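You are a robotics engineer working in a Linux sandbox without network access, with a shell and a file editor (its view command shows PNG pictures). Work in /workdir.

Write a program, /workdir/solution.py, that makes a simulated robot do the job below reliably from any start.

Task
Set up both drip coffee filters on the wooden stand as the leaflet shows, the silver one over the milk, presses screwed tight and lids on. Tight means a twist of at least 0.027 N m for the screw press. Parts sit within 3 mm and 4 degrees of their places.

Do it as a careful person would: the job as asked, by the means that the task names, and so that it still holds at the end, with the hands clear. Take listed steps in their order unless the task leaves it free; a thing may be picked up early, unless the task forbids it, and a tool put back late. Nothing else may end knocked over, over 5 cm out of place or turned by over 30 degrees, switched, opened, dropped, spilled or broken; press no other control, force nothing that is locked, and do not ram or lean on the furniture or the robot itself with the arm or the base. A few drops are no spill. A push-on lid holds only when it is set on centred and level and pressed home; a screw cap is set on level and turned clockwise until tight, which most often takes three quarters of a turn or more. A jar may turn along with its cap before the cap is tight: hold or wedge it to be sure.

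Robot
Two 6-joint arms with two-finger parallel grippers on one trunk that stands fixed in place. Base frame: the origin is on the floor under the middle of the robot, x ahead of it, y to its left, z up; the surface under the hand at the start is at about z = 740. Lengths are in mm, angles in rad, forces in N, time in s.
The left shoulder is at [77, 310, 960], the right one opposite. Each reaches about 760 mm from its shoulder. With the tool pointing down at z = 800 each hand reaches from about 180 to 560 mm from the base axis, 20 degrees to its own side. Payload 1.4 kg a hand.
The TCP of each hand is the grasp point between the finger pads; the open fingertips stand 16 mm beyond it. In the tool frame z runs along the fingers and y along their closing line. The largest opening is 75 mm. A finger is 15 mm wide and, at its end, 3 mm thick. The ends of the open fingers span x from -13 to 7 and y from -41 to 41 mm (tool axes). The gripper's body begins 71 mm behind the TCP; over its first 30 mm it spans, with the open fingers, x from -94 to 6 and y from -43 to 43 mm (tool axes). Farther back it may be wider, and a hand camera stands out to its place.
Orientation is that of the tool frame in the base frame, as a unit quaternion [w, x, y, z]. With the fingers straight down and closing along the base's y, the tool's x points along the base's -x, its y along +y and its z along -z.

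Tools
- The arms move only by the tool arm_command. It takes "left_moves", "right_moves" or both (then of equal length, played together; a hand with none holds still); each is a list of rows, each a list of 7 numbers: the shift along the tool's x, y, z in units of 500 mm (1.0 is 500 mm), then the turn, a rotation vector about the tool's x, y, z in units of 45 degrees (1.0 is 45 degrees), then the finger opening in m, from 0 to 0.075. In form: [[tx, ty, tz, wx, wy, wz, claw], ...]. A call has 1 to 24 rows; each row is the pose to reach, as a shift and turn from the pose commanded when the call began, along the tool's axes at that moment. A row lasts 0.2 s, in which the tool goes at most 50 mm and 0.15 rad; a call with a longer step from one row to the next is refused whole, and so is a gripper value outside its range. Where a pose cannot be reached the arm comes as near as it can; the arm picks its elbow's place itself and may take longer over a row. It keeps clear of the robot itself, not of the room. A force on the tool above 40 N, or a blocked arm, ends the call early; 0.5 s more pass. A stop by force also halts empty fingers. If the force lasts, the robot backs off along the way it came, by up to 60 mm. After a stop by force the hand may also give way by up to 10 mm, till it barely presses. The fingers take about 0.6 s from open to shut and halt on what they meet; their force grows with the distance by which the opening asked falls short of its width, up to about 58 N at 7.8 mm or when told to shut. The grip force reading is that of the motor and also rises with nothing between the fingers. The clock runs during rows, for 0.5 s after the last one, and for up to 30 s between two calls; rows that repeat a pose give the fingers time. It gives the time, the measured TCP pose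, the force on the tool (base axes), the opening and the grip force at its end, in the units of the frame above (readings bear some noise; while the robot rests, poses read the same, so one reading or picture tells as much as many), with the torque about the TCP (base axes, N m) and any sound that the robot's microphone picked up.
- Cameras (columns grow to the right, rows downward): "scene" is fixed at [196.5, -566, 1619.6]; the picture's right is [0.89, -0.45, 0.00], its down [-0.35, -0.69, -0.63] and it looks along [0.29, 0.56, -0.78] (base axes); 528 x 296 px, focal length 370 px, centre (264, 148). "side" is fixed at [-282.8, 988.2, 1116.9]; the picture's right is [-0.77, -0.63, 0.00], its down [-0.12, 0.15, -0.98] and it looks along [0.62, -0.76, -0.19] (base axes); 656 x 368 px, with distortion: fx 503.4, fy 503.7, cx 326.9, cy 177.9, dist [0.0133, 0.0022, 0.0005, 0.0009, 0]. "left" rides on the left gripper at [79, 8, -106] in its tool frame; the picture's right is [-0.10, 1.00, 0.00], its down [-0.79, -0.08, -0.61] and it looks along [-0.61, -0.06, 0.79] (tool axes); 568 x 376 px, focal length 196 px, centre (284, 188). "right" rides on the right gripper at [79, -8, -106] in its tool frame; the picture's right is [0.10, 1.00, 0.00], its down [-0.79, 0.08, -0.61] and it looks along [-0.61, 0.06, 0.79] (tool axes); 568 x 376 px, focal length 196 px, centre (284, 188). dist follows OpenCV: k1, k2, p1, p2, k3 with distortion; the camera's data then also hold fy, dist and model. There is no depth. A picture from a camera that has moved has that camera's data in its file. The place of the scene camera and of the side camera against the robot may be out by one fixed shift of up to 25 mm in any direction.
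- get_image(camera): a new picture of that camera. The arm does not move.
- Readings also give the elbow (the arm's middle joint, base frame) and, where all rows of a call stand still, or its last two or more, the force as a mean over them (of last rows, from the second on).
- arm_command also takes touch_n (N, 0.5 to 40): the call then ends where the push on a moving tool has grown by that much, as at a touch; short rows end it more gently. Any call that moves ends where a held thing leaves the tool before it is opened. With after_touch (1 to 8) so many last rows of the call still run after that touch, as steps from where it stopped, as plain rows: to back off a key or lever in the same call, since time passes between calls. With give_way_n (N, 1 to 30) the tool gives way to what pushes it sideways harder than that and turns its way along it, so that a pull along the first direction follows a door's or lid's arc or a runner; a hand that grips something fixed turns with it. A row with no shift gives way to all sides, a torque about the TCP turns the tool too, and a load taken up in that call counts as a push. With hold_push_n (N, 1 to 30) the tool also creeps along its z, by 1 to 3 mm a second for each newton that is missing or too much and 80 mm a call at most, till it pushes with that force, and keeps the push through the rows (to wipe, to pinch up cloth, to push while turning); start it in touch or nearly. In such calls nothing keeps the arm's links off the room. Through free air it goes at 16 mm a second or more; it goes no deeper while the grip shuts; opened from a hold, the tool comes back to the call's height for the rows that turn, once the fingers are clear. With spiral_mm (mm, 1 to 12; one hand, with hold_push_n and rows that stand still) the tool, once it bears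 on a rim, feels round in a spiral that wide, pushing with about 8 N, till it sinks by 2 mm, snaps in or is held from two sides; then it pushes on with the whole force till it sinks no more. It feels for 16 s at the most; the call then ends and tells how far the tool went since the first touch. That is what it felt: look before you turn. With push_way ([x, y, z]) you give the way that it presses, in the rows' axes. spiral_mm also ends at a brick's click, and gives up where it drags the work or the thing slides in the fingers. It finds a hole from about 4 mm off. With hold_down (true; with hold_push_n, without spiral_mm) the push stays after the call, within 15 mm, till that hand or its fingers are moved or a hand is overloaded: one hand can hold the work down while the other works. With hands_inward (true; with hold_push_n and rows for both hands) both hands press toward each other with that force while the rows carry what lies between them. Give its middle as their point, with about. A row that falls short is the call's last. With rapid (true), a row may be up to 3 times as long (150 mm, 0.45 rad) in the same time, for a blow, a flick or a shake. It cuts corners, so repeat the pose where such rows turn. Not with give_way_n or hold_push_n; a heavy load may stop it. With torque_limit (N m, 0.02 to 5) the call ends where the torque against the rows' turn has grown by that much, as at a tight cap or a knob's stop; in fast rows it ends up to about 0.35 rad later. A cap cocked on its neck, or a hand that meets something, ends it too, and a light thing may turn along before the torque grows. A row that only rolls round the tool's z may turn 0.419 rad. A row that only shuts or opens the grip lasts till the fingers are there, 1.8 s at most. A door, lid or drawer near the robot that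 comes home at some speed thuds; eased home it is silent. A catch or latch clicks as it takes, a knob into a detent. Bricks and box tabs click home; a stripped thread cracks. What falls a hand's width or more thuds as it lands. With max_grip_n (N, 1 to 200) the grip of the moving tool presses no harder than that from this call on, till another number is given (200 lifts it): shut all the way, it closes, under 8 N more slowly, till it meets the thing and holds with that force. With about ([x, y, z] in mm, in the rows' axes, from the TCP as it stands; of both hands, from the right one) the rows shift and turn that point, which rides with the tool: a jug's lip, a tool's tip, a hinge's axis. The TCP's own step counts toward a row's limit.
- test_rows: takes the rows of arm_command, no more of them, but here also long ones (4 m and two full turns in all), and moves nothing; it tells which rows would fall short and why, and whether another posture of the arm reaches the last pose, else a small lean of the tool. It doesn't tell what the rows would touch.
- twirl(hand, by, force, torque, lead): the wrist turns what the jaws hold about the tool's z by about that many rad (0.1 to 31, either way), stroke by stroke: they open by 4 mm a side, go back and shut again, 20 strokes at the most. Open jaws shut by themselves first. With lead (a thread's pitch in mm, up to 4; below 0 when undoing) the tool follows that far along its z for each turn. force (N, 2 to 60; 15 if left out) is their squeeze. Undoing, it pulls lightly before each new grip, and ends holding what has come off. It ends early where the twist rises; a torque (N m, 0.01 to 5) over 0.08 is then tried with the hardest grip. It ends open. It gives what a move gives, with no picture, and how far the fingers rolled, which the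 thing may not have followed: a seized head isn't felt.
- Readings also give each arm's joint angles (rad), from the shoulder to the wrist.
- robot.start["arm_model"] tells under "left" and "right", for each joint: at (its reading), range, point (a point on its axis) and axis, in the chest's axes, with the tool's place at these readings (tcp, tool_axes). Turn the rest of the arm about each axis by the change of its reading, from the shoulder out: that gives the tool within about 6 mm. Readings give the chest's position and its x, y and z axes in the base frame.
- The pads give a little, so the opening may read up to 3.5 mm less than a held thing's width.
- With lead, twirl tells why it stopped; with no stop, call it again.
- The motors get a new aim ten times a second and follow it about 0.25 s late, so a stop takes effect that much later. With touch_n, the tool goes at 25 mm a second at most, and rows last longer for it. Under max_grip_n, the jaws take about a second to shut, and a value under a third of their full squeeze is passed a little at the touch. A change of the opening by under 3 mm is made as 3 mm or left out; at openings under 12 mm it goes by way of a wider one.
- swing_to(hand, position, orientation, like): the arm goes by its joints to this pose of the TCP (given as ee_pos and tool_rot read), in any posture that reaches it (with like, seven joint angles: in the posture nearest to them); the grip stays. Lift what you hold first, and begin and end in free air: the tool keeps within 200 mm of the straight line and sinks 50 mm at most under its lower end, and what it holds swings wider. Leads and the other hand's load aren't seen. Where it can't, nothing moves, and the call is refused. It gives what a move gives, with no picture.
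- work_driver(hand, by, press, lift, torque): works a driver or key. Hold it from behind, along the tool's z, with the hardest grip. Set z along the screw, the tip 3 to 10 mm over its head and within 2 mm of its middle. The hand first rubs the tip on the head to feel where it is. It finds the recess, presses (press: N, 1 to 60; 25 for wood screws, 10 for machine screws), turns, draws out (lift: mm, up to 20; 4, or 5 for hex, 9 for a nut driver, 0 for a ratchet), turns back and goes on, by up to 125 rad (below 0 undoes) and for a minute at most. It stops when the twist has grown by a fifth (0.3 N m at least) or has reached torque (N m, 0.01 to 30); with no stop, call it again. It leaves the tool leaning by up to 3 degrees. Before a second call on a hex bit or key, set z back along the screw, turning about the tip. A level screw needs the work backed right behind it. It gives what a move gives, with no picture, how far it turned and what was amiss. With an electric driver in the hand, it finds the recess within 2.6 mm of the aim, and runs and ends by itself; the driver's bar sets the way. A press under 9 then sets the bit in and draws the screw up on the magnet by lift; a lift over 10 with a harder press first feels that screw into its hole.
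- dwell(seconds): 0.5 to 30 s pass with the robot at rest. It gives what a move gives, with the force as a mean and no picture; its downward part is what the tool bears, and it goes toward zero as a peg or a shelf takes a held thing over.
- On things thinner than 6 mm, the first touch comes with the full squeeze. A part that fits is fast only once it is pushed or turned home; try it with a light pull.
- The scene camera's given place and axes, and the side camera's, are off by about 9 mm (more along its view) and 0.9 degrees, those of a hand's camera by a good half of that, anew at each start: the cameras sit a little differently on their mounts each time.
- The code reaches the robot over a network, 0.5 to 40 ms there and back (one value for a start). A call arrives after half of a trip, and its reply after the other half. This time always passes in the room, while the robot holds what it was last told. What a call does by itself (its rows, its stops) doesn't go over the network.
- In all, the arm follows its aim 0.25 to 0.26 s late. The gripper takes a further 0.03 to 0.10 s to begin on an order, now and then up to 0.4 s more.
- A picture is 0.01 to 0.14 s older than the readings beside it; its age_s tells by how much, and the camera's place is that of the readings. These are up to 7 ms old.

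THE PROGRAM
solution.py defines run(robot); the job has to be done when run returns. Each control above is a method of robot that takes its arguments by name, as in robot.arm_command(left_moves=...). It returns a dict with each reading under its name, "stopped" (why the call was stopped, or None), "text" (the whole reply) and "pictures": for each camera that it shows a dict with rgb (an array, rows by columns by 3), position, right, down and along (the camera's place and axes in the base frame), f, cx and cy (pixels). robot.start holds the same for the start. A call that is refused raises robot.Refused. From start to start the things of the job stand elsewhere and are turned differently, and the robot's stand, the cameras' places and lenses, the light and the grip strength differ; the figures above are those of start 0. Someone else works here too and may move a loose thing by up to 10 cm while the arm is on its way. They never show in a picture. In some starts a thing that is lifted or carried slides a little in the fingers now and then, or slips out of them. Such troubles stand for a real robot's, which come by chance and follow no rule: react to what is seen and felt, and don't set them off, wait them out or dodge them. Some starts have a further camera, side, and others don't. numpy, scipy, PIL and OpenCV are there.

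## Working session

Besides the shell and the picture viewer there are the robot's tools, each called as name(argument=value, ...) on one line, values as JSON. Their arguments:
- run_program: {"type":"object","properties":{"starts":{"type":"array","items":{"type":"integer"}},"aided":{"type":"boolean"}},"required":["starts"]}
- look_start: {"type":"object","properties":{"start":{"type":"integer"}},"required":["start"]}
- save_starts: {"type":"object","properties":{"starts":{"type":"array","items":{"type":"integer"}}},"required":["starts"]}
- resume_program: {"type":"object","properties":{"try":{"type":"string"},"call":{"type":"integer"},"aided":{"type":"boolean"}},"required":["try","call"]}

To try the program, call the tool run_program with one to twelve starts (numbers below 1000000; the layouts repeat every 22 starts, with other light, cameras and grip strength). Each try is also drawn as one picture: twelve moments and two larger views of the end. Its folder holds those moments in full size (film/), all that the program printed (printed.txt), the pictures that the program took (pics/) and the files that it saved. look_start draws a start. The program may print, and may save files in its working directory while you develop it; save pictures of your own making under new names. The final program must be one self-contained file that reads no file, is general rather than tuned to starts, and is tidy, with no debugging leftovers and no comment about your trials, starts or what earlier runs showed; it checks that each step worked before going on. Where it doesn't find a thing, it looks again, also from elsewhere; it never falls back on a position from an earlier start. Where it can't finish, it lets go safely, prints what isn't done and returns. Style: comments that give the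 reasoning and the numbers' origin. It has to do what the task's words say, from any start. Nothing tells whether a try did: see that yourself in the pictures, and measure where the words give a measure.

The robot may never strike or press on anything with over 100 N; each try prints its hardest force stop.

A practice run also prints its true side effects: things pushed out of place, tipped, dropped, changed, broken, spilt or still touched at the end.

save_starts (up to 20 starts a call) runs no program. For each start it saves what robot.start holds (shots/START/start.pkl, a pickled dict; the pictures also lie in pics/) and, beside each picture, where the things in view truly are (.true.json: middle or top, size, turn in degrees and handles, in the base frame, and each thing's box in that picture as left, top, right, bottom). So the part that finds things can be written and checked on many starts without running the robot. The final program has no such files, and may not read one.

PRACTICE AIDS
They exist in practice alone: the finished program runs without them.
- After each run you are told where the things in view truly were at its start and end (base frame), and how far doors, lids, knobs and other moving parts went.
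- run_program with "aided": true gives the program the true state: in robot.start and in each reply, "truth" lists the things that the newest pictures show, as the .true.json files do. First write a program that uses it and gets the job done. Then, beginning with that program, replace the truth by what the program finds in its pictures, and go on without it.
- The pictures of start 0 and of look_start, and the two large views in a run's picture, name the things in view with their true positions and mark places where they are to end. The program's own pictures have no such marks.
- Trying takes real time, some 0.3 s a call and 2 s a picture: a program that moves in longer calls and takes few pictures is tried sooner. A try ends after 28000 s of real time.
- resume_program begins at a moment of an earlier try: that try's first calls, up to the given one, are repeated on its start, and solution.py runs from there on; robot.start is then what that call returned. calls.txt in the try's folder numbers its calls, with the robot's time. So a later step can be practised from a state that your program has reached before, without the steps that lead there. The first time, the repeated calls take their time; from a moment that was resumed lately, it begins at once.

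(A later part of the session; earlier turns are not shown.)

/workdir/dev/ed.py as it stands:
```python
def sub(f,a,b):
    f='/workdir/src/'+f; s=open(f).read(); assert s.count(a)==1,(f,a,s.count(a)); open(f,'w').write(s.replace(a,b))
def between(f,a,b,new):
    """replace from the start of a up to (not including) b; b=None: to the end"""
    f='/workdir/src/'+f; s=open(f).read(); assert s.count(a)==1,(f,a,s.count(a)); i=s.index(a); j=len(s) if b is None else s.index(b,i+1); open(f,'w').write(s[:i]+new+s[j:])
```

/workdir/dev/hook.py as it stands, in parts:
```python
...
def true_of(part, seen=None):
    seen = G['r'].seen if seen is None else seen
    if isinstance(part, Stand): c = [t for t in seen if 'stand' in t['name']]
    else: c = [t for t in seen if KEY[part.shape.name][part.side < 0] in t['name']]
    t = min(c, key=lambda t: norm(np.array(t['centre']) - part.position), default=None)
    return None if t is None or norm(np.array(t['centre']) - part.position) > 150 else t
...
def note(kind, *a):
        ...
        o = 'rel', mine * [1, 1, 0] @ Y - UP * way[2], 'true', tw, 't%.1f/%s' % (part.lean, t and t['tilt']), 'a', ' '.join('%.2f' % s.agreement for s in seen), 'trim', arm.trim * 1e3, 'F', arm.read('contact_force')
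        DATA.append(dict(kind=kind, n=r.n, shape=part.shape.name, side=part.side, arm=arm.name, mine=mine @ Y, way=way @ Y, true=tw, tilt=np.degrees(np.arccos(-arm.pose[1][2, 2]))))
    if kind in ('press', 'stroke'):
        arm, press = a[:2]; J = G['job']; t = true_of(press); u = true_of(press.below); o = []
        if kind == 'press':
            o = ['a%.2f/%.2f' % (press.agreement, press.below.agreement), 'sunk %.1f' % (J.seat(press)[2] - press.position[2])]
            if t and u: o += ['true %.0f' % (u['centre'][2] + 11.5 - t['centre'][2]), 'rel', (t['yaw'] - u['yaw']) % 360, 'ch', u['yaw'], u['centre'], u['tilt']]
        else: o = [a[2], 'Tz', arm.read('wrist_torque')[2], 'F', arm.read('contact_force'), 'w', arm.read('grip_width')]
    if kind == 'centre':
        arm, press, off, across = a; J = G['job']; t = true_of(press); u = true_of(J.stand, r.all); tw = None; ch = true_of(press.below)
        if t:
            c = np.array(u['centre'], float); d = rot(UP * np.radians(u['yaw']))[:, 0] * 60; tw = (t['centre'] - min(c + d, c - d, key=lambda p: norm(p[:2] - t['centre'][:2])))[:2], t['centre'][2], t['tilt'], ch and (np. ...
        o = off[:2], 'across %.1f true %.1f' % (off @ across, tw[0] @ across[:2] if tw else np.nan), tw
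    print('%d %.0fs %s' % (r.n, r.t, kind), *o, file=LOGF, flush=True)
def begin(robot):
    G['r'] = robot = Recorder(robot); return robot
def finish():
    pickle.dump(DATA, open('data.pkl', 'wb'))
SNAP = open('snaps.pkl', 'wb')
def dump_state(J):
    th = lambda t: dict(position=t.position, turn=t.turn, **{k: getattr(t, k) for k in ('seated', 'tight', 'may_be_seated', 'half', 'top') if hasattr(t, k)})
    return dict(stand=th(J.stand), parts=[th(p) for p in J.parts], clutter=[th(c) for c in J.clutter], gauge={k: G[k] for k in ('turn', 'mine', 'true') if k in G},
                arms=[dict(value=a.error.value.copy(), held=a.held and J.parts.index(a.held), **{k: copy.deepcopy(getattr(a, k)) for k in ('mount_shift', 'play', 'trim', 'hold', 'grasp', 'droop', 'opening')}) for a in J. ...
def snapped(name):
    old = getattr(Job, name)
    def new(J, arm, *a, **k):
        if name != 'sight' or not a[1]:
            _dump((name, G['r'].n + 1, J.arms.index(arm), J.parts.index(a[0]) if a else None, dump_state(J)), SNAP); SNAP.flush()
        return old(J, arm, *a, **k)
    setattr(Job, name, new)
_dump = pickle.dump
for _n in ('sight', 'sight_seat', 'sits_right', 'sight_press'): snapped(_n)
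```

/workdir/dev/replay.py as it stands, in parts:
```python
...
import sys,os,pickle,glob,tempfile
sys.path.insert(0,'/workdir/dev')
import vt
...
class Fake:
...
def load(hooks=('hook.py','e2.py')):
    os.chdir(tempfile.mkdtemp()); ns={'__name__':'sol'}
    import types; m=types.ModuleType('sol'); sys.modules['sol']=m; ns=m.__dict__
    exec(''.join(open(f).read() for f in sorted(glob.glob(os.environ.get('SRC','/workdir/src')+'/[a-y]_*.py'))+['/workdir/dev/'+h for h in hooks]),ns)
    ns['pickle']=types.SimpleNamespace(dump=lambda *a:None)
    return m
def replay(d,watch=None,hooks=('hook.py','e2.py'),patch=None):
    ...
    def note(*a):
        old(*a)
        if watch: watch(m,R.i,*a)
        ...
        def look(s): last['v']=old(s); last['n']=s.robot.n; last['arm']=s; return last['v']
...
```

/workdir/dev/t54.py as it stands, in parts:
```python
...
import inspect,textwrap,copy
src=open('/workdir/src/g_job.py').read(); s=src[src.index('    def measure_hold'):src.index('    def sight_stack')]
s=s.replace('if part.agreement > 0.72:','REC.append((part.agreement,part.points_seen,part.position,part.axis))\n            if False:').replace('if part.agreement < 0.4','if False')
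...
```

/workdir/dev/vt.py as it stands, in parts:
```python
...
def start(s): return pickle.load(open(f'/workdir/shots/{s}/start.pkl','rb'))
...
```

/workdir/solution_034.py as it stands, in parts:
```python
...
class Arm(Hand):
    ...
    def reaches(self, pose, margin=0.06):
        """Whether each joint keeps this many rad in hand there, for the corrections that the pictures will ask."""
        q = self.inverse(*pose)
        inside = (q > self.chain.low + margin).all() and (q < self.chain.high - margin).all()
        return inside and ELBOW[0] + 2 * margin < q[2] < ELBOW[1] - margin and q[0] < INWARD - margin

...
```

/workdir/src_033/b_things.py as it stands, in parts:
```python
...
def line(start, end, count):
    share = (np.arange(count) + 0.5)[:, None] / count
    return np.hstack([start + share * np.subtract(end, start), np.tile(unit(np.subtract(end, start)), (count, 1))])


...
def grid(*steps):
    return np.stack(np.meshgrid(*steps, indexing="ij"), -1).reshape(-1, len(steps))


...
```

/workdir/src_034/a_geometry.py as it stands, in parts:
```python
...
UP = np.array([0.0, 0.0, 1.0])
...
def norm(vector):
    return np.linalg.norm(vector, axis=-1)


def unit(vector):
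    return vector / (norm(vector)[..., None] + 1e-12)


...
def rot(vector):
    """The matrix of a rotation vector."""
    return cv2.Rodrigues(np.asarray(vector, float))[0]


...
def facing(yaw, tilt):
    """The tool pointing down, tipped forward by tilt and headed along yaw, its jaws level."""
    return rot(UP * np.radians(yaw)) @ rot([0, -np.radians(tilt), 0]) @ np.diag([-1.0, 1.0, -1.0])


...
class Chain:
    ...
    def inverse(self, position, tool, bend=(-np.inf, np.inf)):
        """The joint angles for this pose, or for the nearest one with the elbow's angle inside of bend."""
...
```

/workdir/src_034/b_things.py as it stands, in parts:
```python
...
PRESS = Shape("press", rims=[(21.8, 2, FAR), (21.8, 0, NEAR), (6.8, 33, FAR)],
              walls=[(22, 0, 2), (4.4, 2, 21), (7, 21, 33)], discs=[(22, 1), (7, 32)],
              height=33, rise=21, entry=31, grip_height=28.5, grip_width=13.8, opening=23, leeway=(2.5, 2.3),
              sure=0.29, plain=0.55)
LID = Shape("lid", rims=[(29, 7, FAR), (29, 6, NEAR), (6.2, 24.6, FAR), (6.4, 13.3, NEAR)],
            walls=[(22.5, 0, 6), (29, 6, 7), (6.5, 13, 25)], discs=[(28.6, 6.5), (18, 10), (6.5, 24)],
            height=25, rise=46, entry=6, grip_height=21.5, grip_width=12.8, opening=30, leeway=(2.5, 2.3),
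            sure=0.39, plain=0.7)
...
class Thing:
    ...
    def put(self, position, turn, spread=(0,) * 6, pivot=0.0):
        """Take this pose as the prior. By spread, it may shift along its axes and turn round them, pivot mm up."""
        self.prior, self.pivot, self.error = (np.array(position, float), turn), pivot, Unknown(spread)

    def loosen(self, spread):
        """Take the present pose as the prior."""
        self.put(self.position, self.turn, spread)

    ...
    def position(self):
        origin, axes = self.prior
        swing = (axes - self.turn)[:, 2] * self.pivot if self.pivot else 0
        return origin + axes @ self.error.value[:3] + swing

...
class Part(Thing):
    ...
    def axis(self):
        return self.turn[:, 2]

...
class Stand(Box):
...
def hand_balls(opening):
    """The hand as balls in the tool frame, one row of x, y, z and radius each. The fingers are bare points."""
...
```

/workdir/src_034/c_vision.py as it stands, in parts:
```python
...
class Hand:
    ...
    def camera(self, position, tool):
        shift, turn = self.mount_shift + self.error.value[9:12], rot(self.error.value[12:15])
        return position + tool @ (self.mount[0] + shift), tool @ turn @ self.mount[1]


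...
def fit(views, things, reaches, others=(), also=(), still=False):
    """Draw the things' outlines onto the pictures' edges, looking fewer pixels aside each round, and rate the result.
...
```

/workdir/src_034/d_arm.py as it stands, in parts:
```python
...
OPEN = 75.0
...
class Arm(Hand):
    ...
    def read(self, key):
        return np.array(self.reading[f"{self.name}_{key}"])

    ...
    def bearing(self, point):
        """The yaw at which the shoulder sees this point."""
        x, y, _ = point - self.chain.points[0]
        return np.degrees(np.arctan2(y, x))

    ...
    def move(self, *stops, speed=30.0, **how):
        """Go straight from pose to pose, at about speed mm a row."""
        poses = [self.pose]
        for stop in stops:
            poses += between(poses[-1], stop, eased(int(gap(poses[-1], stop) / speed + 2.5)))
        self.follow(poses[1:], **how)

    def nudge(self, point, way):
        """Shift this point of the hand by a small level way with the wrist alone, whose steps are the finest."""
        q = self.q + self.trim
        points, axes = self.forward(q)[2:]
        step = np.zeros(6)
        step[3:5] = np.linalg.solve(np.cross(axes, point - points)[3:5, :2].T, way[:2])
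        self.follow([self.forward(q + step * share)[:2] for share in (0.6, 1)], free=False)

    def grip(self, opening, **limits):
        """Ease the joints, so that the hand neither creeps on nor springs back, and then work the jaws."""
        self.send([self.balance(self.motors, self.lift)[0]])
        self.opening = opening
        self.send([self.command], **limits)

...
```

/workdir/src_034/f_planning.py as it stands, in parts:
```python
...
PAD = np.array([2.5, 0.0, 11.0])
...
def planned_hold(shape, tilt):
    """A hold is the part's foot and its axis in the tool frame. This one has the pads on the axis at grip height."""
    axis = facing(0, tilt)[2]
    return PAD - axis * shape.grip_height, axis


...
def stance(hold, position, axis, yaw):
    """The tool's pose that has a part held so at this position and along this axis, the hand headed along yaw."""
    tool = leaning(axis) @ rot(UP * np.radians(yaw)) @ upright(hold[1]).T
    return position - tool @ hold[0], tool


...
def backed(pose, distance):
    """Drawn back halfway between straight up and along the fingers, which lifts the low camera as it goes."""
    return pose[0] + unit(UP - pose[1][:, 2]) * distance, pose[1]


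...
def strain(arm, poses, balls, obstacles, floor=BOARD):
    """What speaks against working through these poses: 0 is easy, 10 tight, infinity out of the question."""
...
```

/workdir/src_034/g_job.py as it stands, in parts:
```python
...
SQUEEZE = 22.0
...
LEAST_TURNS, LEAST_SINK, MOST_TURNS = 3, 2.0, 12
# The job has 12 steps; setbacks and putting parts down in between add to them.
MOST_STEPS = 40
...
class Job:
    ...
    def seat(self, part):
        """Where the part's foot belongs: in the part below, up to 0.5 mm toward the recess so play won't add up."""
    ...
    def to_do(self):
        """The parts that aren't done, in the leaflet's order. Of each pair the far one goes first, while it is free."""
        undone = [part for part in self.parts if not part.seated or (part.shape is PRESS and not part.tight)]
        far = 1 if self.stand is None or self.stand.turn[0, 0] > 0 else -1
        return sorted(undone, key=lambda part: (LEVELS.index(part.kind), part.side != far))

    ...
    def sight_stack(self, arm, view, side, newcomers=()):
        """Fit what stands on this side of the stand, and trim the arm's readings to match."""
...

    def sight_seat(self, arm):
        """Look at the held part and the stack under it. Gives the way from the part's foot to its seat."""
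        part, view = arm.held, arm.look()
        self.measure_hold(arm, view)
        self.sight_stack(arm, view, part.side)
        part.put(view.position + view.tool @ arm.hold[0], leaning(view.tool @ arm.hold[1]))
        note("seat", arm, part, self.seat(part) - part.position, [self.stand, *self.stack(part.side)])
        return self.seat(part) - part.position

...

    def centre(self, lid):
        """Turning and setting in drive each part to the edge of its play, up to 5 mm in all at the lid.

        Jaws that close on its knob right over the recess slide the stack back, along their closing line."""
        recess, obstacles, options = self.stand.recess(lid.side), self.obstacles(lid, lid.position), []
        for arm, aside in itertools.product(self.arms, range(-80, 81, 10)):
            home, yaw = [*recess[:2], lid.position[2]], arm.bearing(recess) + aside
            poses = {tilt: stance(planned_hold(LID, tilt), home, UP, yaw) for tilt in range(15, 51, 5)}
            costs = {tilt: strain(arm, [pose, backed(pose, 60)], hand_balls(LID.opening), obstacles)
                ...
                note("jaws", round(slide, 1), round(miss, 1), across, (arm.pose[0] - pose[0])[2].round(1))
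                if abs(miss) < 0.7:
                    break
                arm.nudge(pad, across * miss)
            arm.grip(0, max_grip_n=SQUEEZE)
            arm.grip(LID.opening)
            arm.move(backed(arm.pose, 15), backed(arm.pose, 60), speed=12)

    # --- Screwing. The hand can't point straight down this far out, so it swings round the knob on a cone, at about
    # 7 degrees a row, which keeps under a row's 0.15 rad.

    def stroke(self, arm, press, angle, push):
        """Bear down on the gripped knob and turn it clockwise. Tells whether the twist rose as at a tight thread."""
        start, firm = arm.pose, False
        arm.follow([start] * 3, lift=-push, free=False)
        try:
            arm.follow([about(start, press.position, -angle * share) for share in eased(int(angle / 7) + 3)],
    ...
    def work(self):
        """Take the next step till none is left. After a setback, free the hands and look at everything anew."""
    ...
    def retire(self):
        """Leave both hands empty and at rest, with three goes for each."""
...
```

View /workdir/pics/a.png

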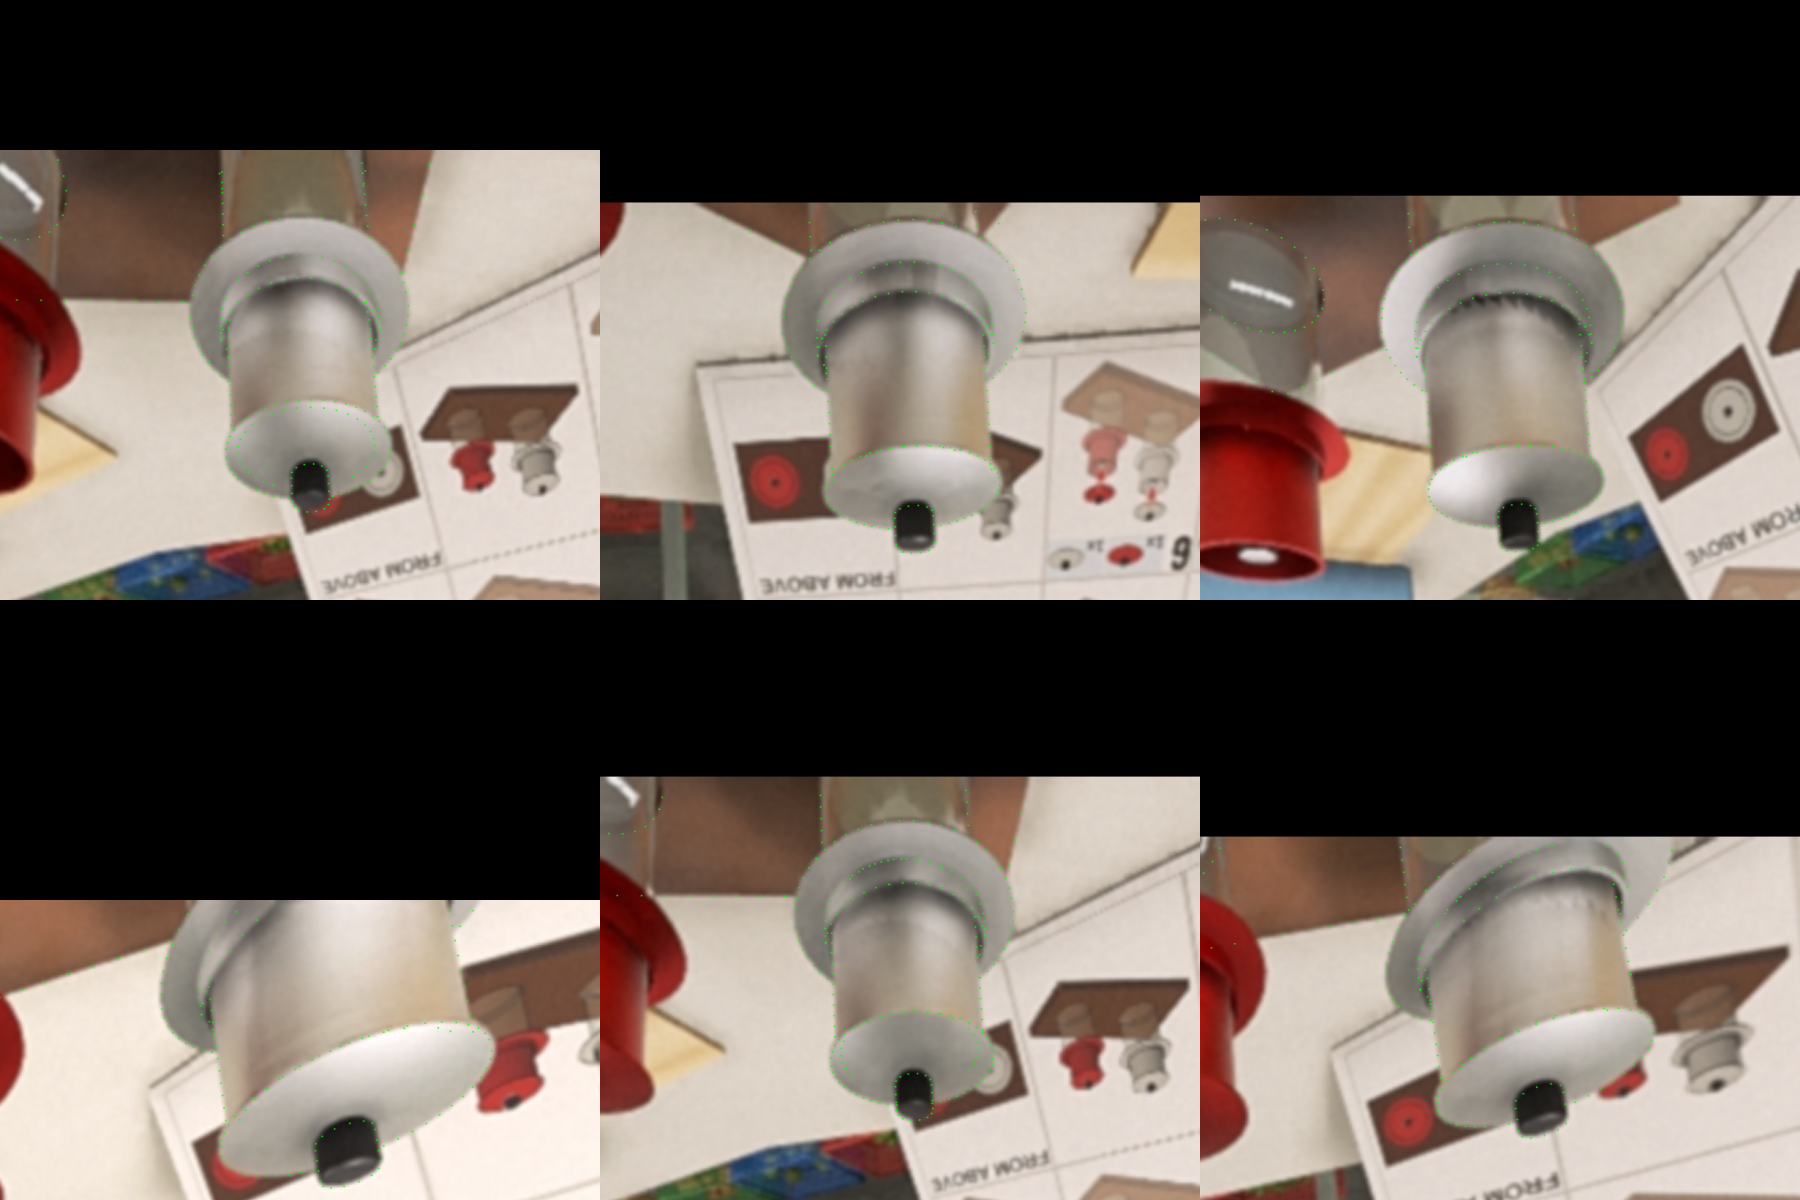

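```bash
cd /workdir; python - <<'E'
import sys; sys.path.insert(0,'/workdir/dev')
from ed import *
sub('b_things.py','discs=[(28.6, 6.5), (18, 10), (6.5, 24)]','discs=[(28.6, 7), (18, 10), (6.5, 24)]')
sub('g_job.py','''    def sight_seat(self, arm):
''','''    def measure_stack(self, lid):
        """The level ways from a lid and from its chamber to the axis of their recess.

        A picture tells these well only across its line of sight, and only with much of the stand in it. So both hands
        look, steeply, with their fingertips some 25 mm over the lids, and their pictures are fitted together."""
        recess, obstacles, views = self.stand.recess(lid.side), self.obstacles(), []
        for arm in sorted(self.arms, key=lambda arm: arm.parked):
            yaw, looks = arm.bearing(recess), []
            for tilt, back in grid([0, 10, 20, 30], np.arange(20, 221, 20)):
                pose = lid.position + rot(UP * np.radians(yaw)) @ [-back, 0, 65], facing(yaw, tilt)
                looks.append((strain(arm, [pose], hand_balls(OPEN), obstacles) + tilt / 4 + back / 10, pose))
            self.travel(arm, min(looks, key=lambda look: look[0])[1], OPEN)
            views.append(arm.look())
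            self.sight_stack(arm, views[-1], lid.side)
        stack = [part for part in self.stack(lid.side) if part.shape is not PRESS]
        for part in stack:
            part.loosen([2, 2, 0, 0, 0, 0])
        fit(views, [self.stand, *stack], (2, 2), [part for part in self.parts if part not in stack], also=views)
        return np.array([(recess - part.position) * [1, 1, 0] for part in (lid, lid.below)])

    def sight_seat(self, arm):
''')
between('g_job.py','    def centre(self, lid):','    # --- Screwing.','''    def slide(self, lid, way):
        """Close the jaws on the lid's knob a little off its middle, which slides it along their closing line."""
        obstacles, options = self.obstacles(lid, lid.position), []
        for arm, aside, tilt in itertools.product(self.arms, range(-80, 81, 10), range(15, 51, 5)):
            pose = stance(planned_hold(LID, tilt), lid.position + way, UP, arm.bearing(lid.position) + aside)
            # Of the easy poses, take one whose closing line runs along the way.
            cost = strain(arm, [pose, backed(pose, 60)], hand_balls(LID.opening), obstacles)
            options.append((cost + abs(tilt - 25) / 15 + abs(aside) / 60 - 20 * (pose[1][:, 1] @ unit(way)) ** 2,
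                            arm, pose))
        cost, arm, pose = min(options, key=lambda option: option[0])
        if not np.isfinite(cost):
            return
        across = pose[1][:, 1]
        self.travel(arm, backed(pose, 60), LID.opening)
        self.sight_stack(arm, arm.look(), lid.side)
        arm.move(backed(pose, 15), pose, speed=10)
        for _ in range(6):
            # From so close by too little of the stand is in view, so the way counts from the lid.
            self.sight_stack(arm, arm.look(), lid.side)
            pad = arm.pose[0] + arm.pose[1] @ PAD
            miss = (lid.position + way - pad) @ across
            note("jaws", arm.name, way[:2], round(way @ across, 1), round(miss, 1), across[:2].round(2).tolist(), round(cost, 1))
            if abs(miss) < 0.7:
                break
            arm.nudge(pad, across * miss)
        arm.grip(0, max_grip_n=SQUEEZE)
        arm.grip(LID.opening)
        arm.move(backed(arm.pose, 15), backed(arm.pose, 60), speed=12)

    def centre(self, lid):
        """Turning and setting in drive each part to the edge of its play, up to 6 mm in all, so slide the stack back."""
        for _ in range(MOST_SLIDES):
            ways = self.measure_stack(lid)
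            note("centre", lid, ways)
            if norm(ways).max() < CENTRED:
                return
            # The chamber follows once the lid has used up its 1.5 mm of play, so let them end to either side of the axis.
            self.slide(lid, ways[0] + unit(ways[1]) * np.clip(norm(ways[1]) - 0.75, 0, 0.75))

''')
sub('g_job.py','''# The job has 12 steps;''','''# Of the 3 mm that a part may be off, 1.2 are kept for the pictures' error. A slide ends about 1 mm off its aim.
CENTRED = 1.8
MOST_SLIDES = 8
# The job has 12 steps;''')
s=open('dev/hook.py').read(); i=s.index("    if kind == 'centre':"); j=s.index("    print('%d %.0fs %s'")
s=s[:i]+'''    if kind == 'centre':
        lid, ways = a; u = true_of(G['job'].stand, r.all); tw = []
        for p in (lid, lid.below):
            t = true_of(p)
            if t:
                c = np.array(u['centre'], float); d = rot(UP * np.radians(u['yaw']))[:, 0] * 60; tw.append((t['centre'] - min(c + d, c - d, key=lambda p: norm(p[:2] - t['centre'][:2])))[:2])
        o = lid.side, 'lid', -ways[0, :2], 'ch', -ways[1, :2], 'max %.1f' % norm(ways).max(), 'true', *tw, 'a%.2f/%.2f' % (lid.agreement, lid.below.agreement)
        DATA.append(dict(kind=kind, n=r.n, side=lid.side, mine=-ways[:, :2], true=tw))
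'''+s[j:]
s=s.replace("for _n in ('sight', 'sight_seat', 'sits_right', 'sight_press'): snapped(_n)","""for _n in ('sight', 'sight_seat', 'sits_right', 'sight_press'): snapped(_n)
_ms = Job.measure_stack
def _measure(J, lid):
    _dump(('measure_stack', G['r'].n + 1, 0, J.parts.index(lid), dump_state(J)), SNAP); SNAP.flush()
    return _ms(J, lid)
Job.measure_stack = _measure""")
open('dev/hook.py','w').write(s)
E
cat > dev/e8.py <<'E'
# practice only: build the stacks without presses, then push them off centre and centre them again
def run(robot):
    robot = begin(robot); rng = np.random.default_rng(int(abs(robot.start['left_ee_pos'][0] * 1000)))
    J = Job(robot); todo = Job.to_do
    J.to_do = lambda: [p for p in todo(J) if p.kind is not PRESS]
    try:
        J.work()
        for k in range(4):
            lid = J.parts[8 + k % 2]
            if lid.seated:
                note('PUSH'); a = rng.uniform(0, 7)
                J.slide(lid, J.stand.recess(lid.side) * [1, 1, 0] - lid.position * [1, 1, 0] + 4.5 * np.array([np.cos(a), np.sin(a), 0])); J.centre(lid)
        J.retire(); print('todo', [p.name for p in J.to_do()])
    except Exception as e:
        note('FAIL', traceback.format_exc()); print(repr(e))
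    finish()
E
cat > dev/t81.py <<'E'
"""dry look and slide poses for stacks all over"""
import sys; sys.path.insert(0,'/workdir/dev')
import replay,vt,numpy as np,time
m=replay.load(hooks=('hook.py',)); m._dump=lambda *a:None; m.note=lambda *a:None
class R: start=vt.start(70); n=0; Refused=KeyError
m.G['r']=R; J=m.Job(R)
class Stop(Exception): pass
for c,h in (((558,-4),56),((462,29),15),((558,0),0),((509,-72),31),((462,62),91),((527,-26),156)):
    J.stand=m.Stand(c,np.radians(h))
    for p in J.parts: p.put(J.seat(p),np.eye(3)); p.seated=True
    for lid in J.parts[8:]:
        out=[]
        def travel(arm,pose,op): out.append((arm,pose)); 
        J.travel=travel; J.sight_stack=lambda *a:None; m.fit=lambda *a,**k:None
        for a in J.arms: a.look=lambda:None
        J.measure_stack(lid); o=[]
        for arm,pose in out:
            eye=arm.camera(*pose)[0]; o.append('tilt %d back %d eye %d/%d elbow %.2f'%(round(np.degrees(np.arccos(-pose[1][2,2]))),round(m.norm((pose[0]-lid.position)[:2])),m.norm(eye-lid.position),m.norm(eye-J.stand.recess(lid.side)),arm.inverse(*pose)[2]))
        def travel(arm,pose,op): out.append((arm,pose)); raise Stop
        J.travel=travel; t0=time.time()
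        for a in range(0,180,30):
            w=3*np.array([np.cos(np.radians(a)),np.sin(np.radians(a)),0])
            try: J.slide(lid,w)
            except Stop: arm,pose=out[-1]; o.append('%s%.2f/t%d'%(arm.name[0],abs(pose[1][:,1]@w)/3,round(np.degrees(np.arccos(-pose[1][2,2])))))
        print(lid.position[:2].round(),*o,'%.1fs'%((time.time()-t0)/6))
E
python dev/t81.py
```

```text
[592.  46.] tilt 30 back 120 eye 268/345 elbow 1.14 tilt 30 back 80 eye 233/319 elbow 1.17 l0.82/t50 l1.00/t50 l1.00/t45 l1.00/t45 r1.00/t50 r0.96/t50 0.1s
[524. -54.] tilt 30 back 20 eye 184/285 elbow 1.20 tilt 30 back 80 eye 233/319 elbow 1.21 r0.98/t45 l1.00/t45 l1.00/t45 r1.00/t35 r1.00/t30 r1.00/t35 0.2s
[520.  45.] tilt 30 back 60 eye 216/307 elbow 1.13 tilt 30 back 20 eye 184/285 elbow 1.20 l0.98/t45 l1.00/t35 l1.00/t30 l1.00/t35 r1.00/t45 r1.00/t45 0.2s
[404.  13.] tilt 20 back 20 eye 190/298 elbow 1.29 tilt 10 back 40 eye 207/316 elbow 1.25 l1.00/t25 l1.00/t25 l1.00/t25 l1.00/t25 r1.00/t25 r1.00/t25 0.3s
[618.   0.] tilt 30 back 120 eye 268/345 elbow 1.14 tilt 30 back 120 eye 268/346 elbow 1.14 r0.75/t50 l0.93/t50 l1.00/t50 l0.95/t50 r1.00/t50 r0.93/t50 0.1s
[498.   0.] tilt 30 back 20 eye 184/285 elbow 1.16 tilt 30 back 20 eye 184/285 elbow 1.16 l1.00/t45 l1.00/t35 l1.00/t35 r1.00/t35 r1.00/t35 r1.00/t35 0.2s
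[560. -41.] tilt 30 back 60 eye 216/307 elbow 1.22 tilt 30 back 100 eye 251/332 elbow 1.20 r0.92/t50 l1.00/t50 l1.00/t50 r0.99/t40 r1.00/t40 r1.00/t45 0.2s
[ 458. -103.] tilt 10 back 20 eye 194/308 elbow 1.13 tilt 30 back 60 eye 216/307 elbow 1.20 r1.00/t25 l1.00/t40 r0.99/t25 r0.99/t25 r1.00/t25 r1.00/t25 0.2s
[461. 122.] tilt 30 back 80 eye 233/319 elbow 1.23 tilt 10 back 20 eye 194/308 elbow 1.17 l0.99/t25 l0.99/t25 l0.99/t25 l1.00/t25 l1.00/t25 r1.00/t45 0.2s
[463.   2.] tilt 30 back 20 eye 184/285 elbow 1.35 tilt 20 back 40 eye 204/307 elbow 1.18 l1.00/t35 l1.00/t30 l0.99/t25 l1.00/t30 r1.00/t30 r1.00/t30 0.2s
[472.  -2.] tilt 30 back 20 eye 184/285 elbow 1.32 tilt 30 back 20 eye 184/285 elbow 1.31 l1.00/t40 l1.00/t30 l0.99/t30 r0.99/t30 r0.99/t30 r1.00/t30 0.2s
[582. -50.] tilt 30 back 80 eye 233/319 elbow 1.25 tilt 30 back 120 eye 268/346 elbow 1.18 r0.91/t50 l0.96/t50 l1.00/t50 r1.00/t45 r1.00/t45 r1.00/t50 0.2s
```

```bash
cd /workdir; python - <<'E'
import sys; sys.path.insert(0,'/workdir/dev')
from ed import *
between('g_job.py','''        A picture tells these well only across''','''            views.append(arm.look())
            self.sight_stack(arm, views[-1]''','''        A picture tells these well only across its line of sight, and only with much of the stand in it. So both hands
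        look, tipped by just 20 degrees and with their fingertips 25 mm over the lids, and one fit takes both pictures."""
        recess, views = self.stand.recess(lid.side), []
        for arm in sorted(self.arms, key=lambda arm: arm.parked):
            yaw = arm.bearing(recess)
            poses = [(lid.position + rot(UP * np.radians(yaw)) @ [-back, 0, 66], facing(yaw, 20))
                     for back in range(40, 301, 20)]
            self.travel(arm, next((pose for pose in poses if arm.reaches(pose, margin=0.15)), poses[0]), OPEN)
''')
E
python dev/t81.py | cut -c1-100; dev/build.sh dev/hook.py dev/e8.py
```

```text
[592.  46.] tilt 20 back 140 eye 286/367 elbow 0.89 tilt 20 back 80 eye 236/329 elbow 0.69 l0.82/t50
[524. -54.] tilt 20 back 40 eye 204/308 elbow 0.97 tilt 20 back 80 eye 236/329 elbow 0.77 r0.98/t45 
[520.  45.] tilt 20 back 80 eye 235/329 elbow 0.88 tilt 20 back 40 eye 205/308 elbow 0.97 l0.98/t45 
[404.  13.] tilt 20 back 40 eye 204/308 elbow 1.41 tilt 20 back 40 eye 205/308 elbow 1.51 l1.00/t25 
[618.   0.] tilt 20 back 140 eye 286/367 elbow 0.89 tilt 20 back 140 eye 286/367 elbow 0.89 r0.75/t5
[498.   0.] tilt 20 back 40 eye 204/308 elbow 0.92 tilt 20 back 40 eye 205/308 elbow 0.92 l1.00/t45 
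[560. -41.] tilt 20 back 60 eye 220/318 elbow 0.78 tilt 20 back 100 eye 252/341 elbow 0.75 r0.92/t50
[ 458. -103.] tilt 20 back 40 eye 204/308 elbow 1.54 tilt 20 back 60 eye 220/318 elbow 0.74 r1.00/t2
[461. 122.] tilt 20 back 80 eye 235/329 elbow 0.79 tilt 20 back 40 eye 205/308 elbow 1.56 l0.99/t25 
[463.   2.] tilt 20 back 40 eye 204/308 elbow 1.16 tilt 20 back 40 eye 205/308 elbow 1.18 l1.00/t35 
[472.  -2.] tilt 20 back 40 eye 204/308 elbow 1.12 tilt 20 back 40 eye 205/308 elbow 1.10 l1.00/t40 
[582. -50.] tilt 20 back 80 eye 235/329 elbow 0.84 tilt 20 back 120 eye 269/354 elbow 0.70 r0.91/t50
2159 solution.py
```

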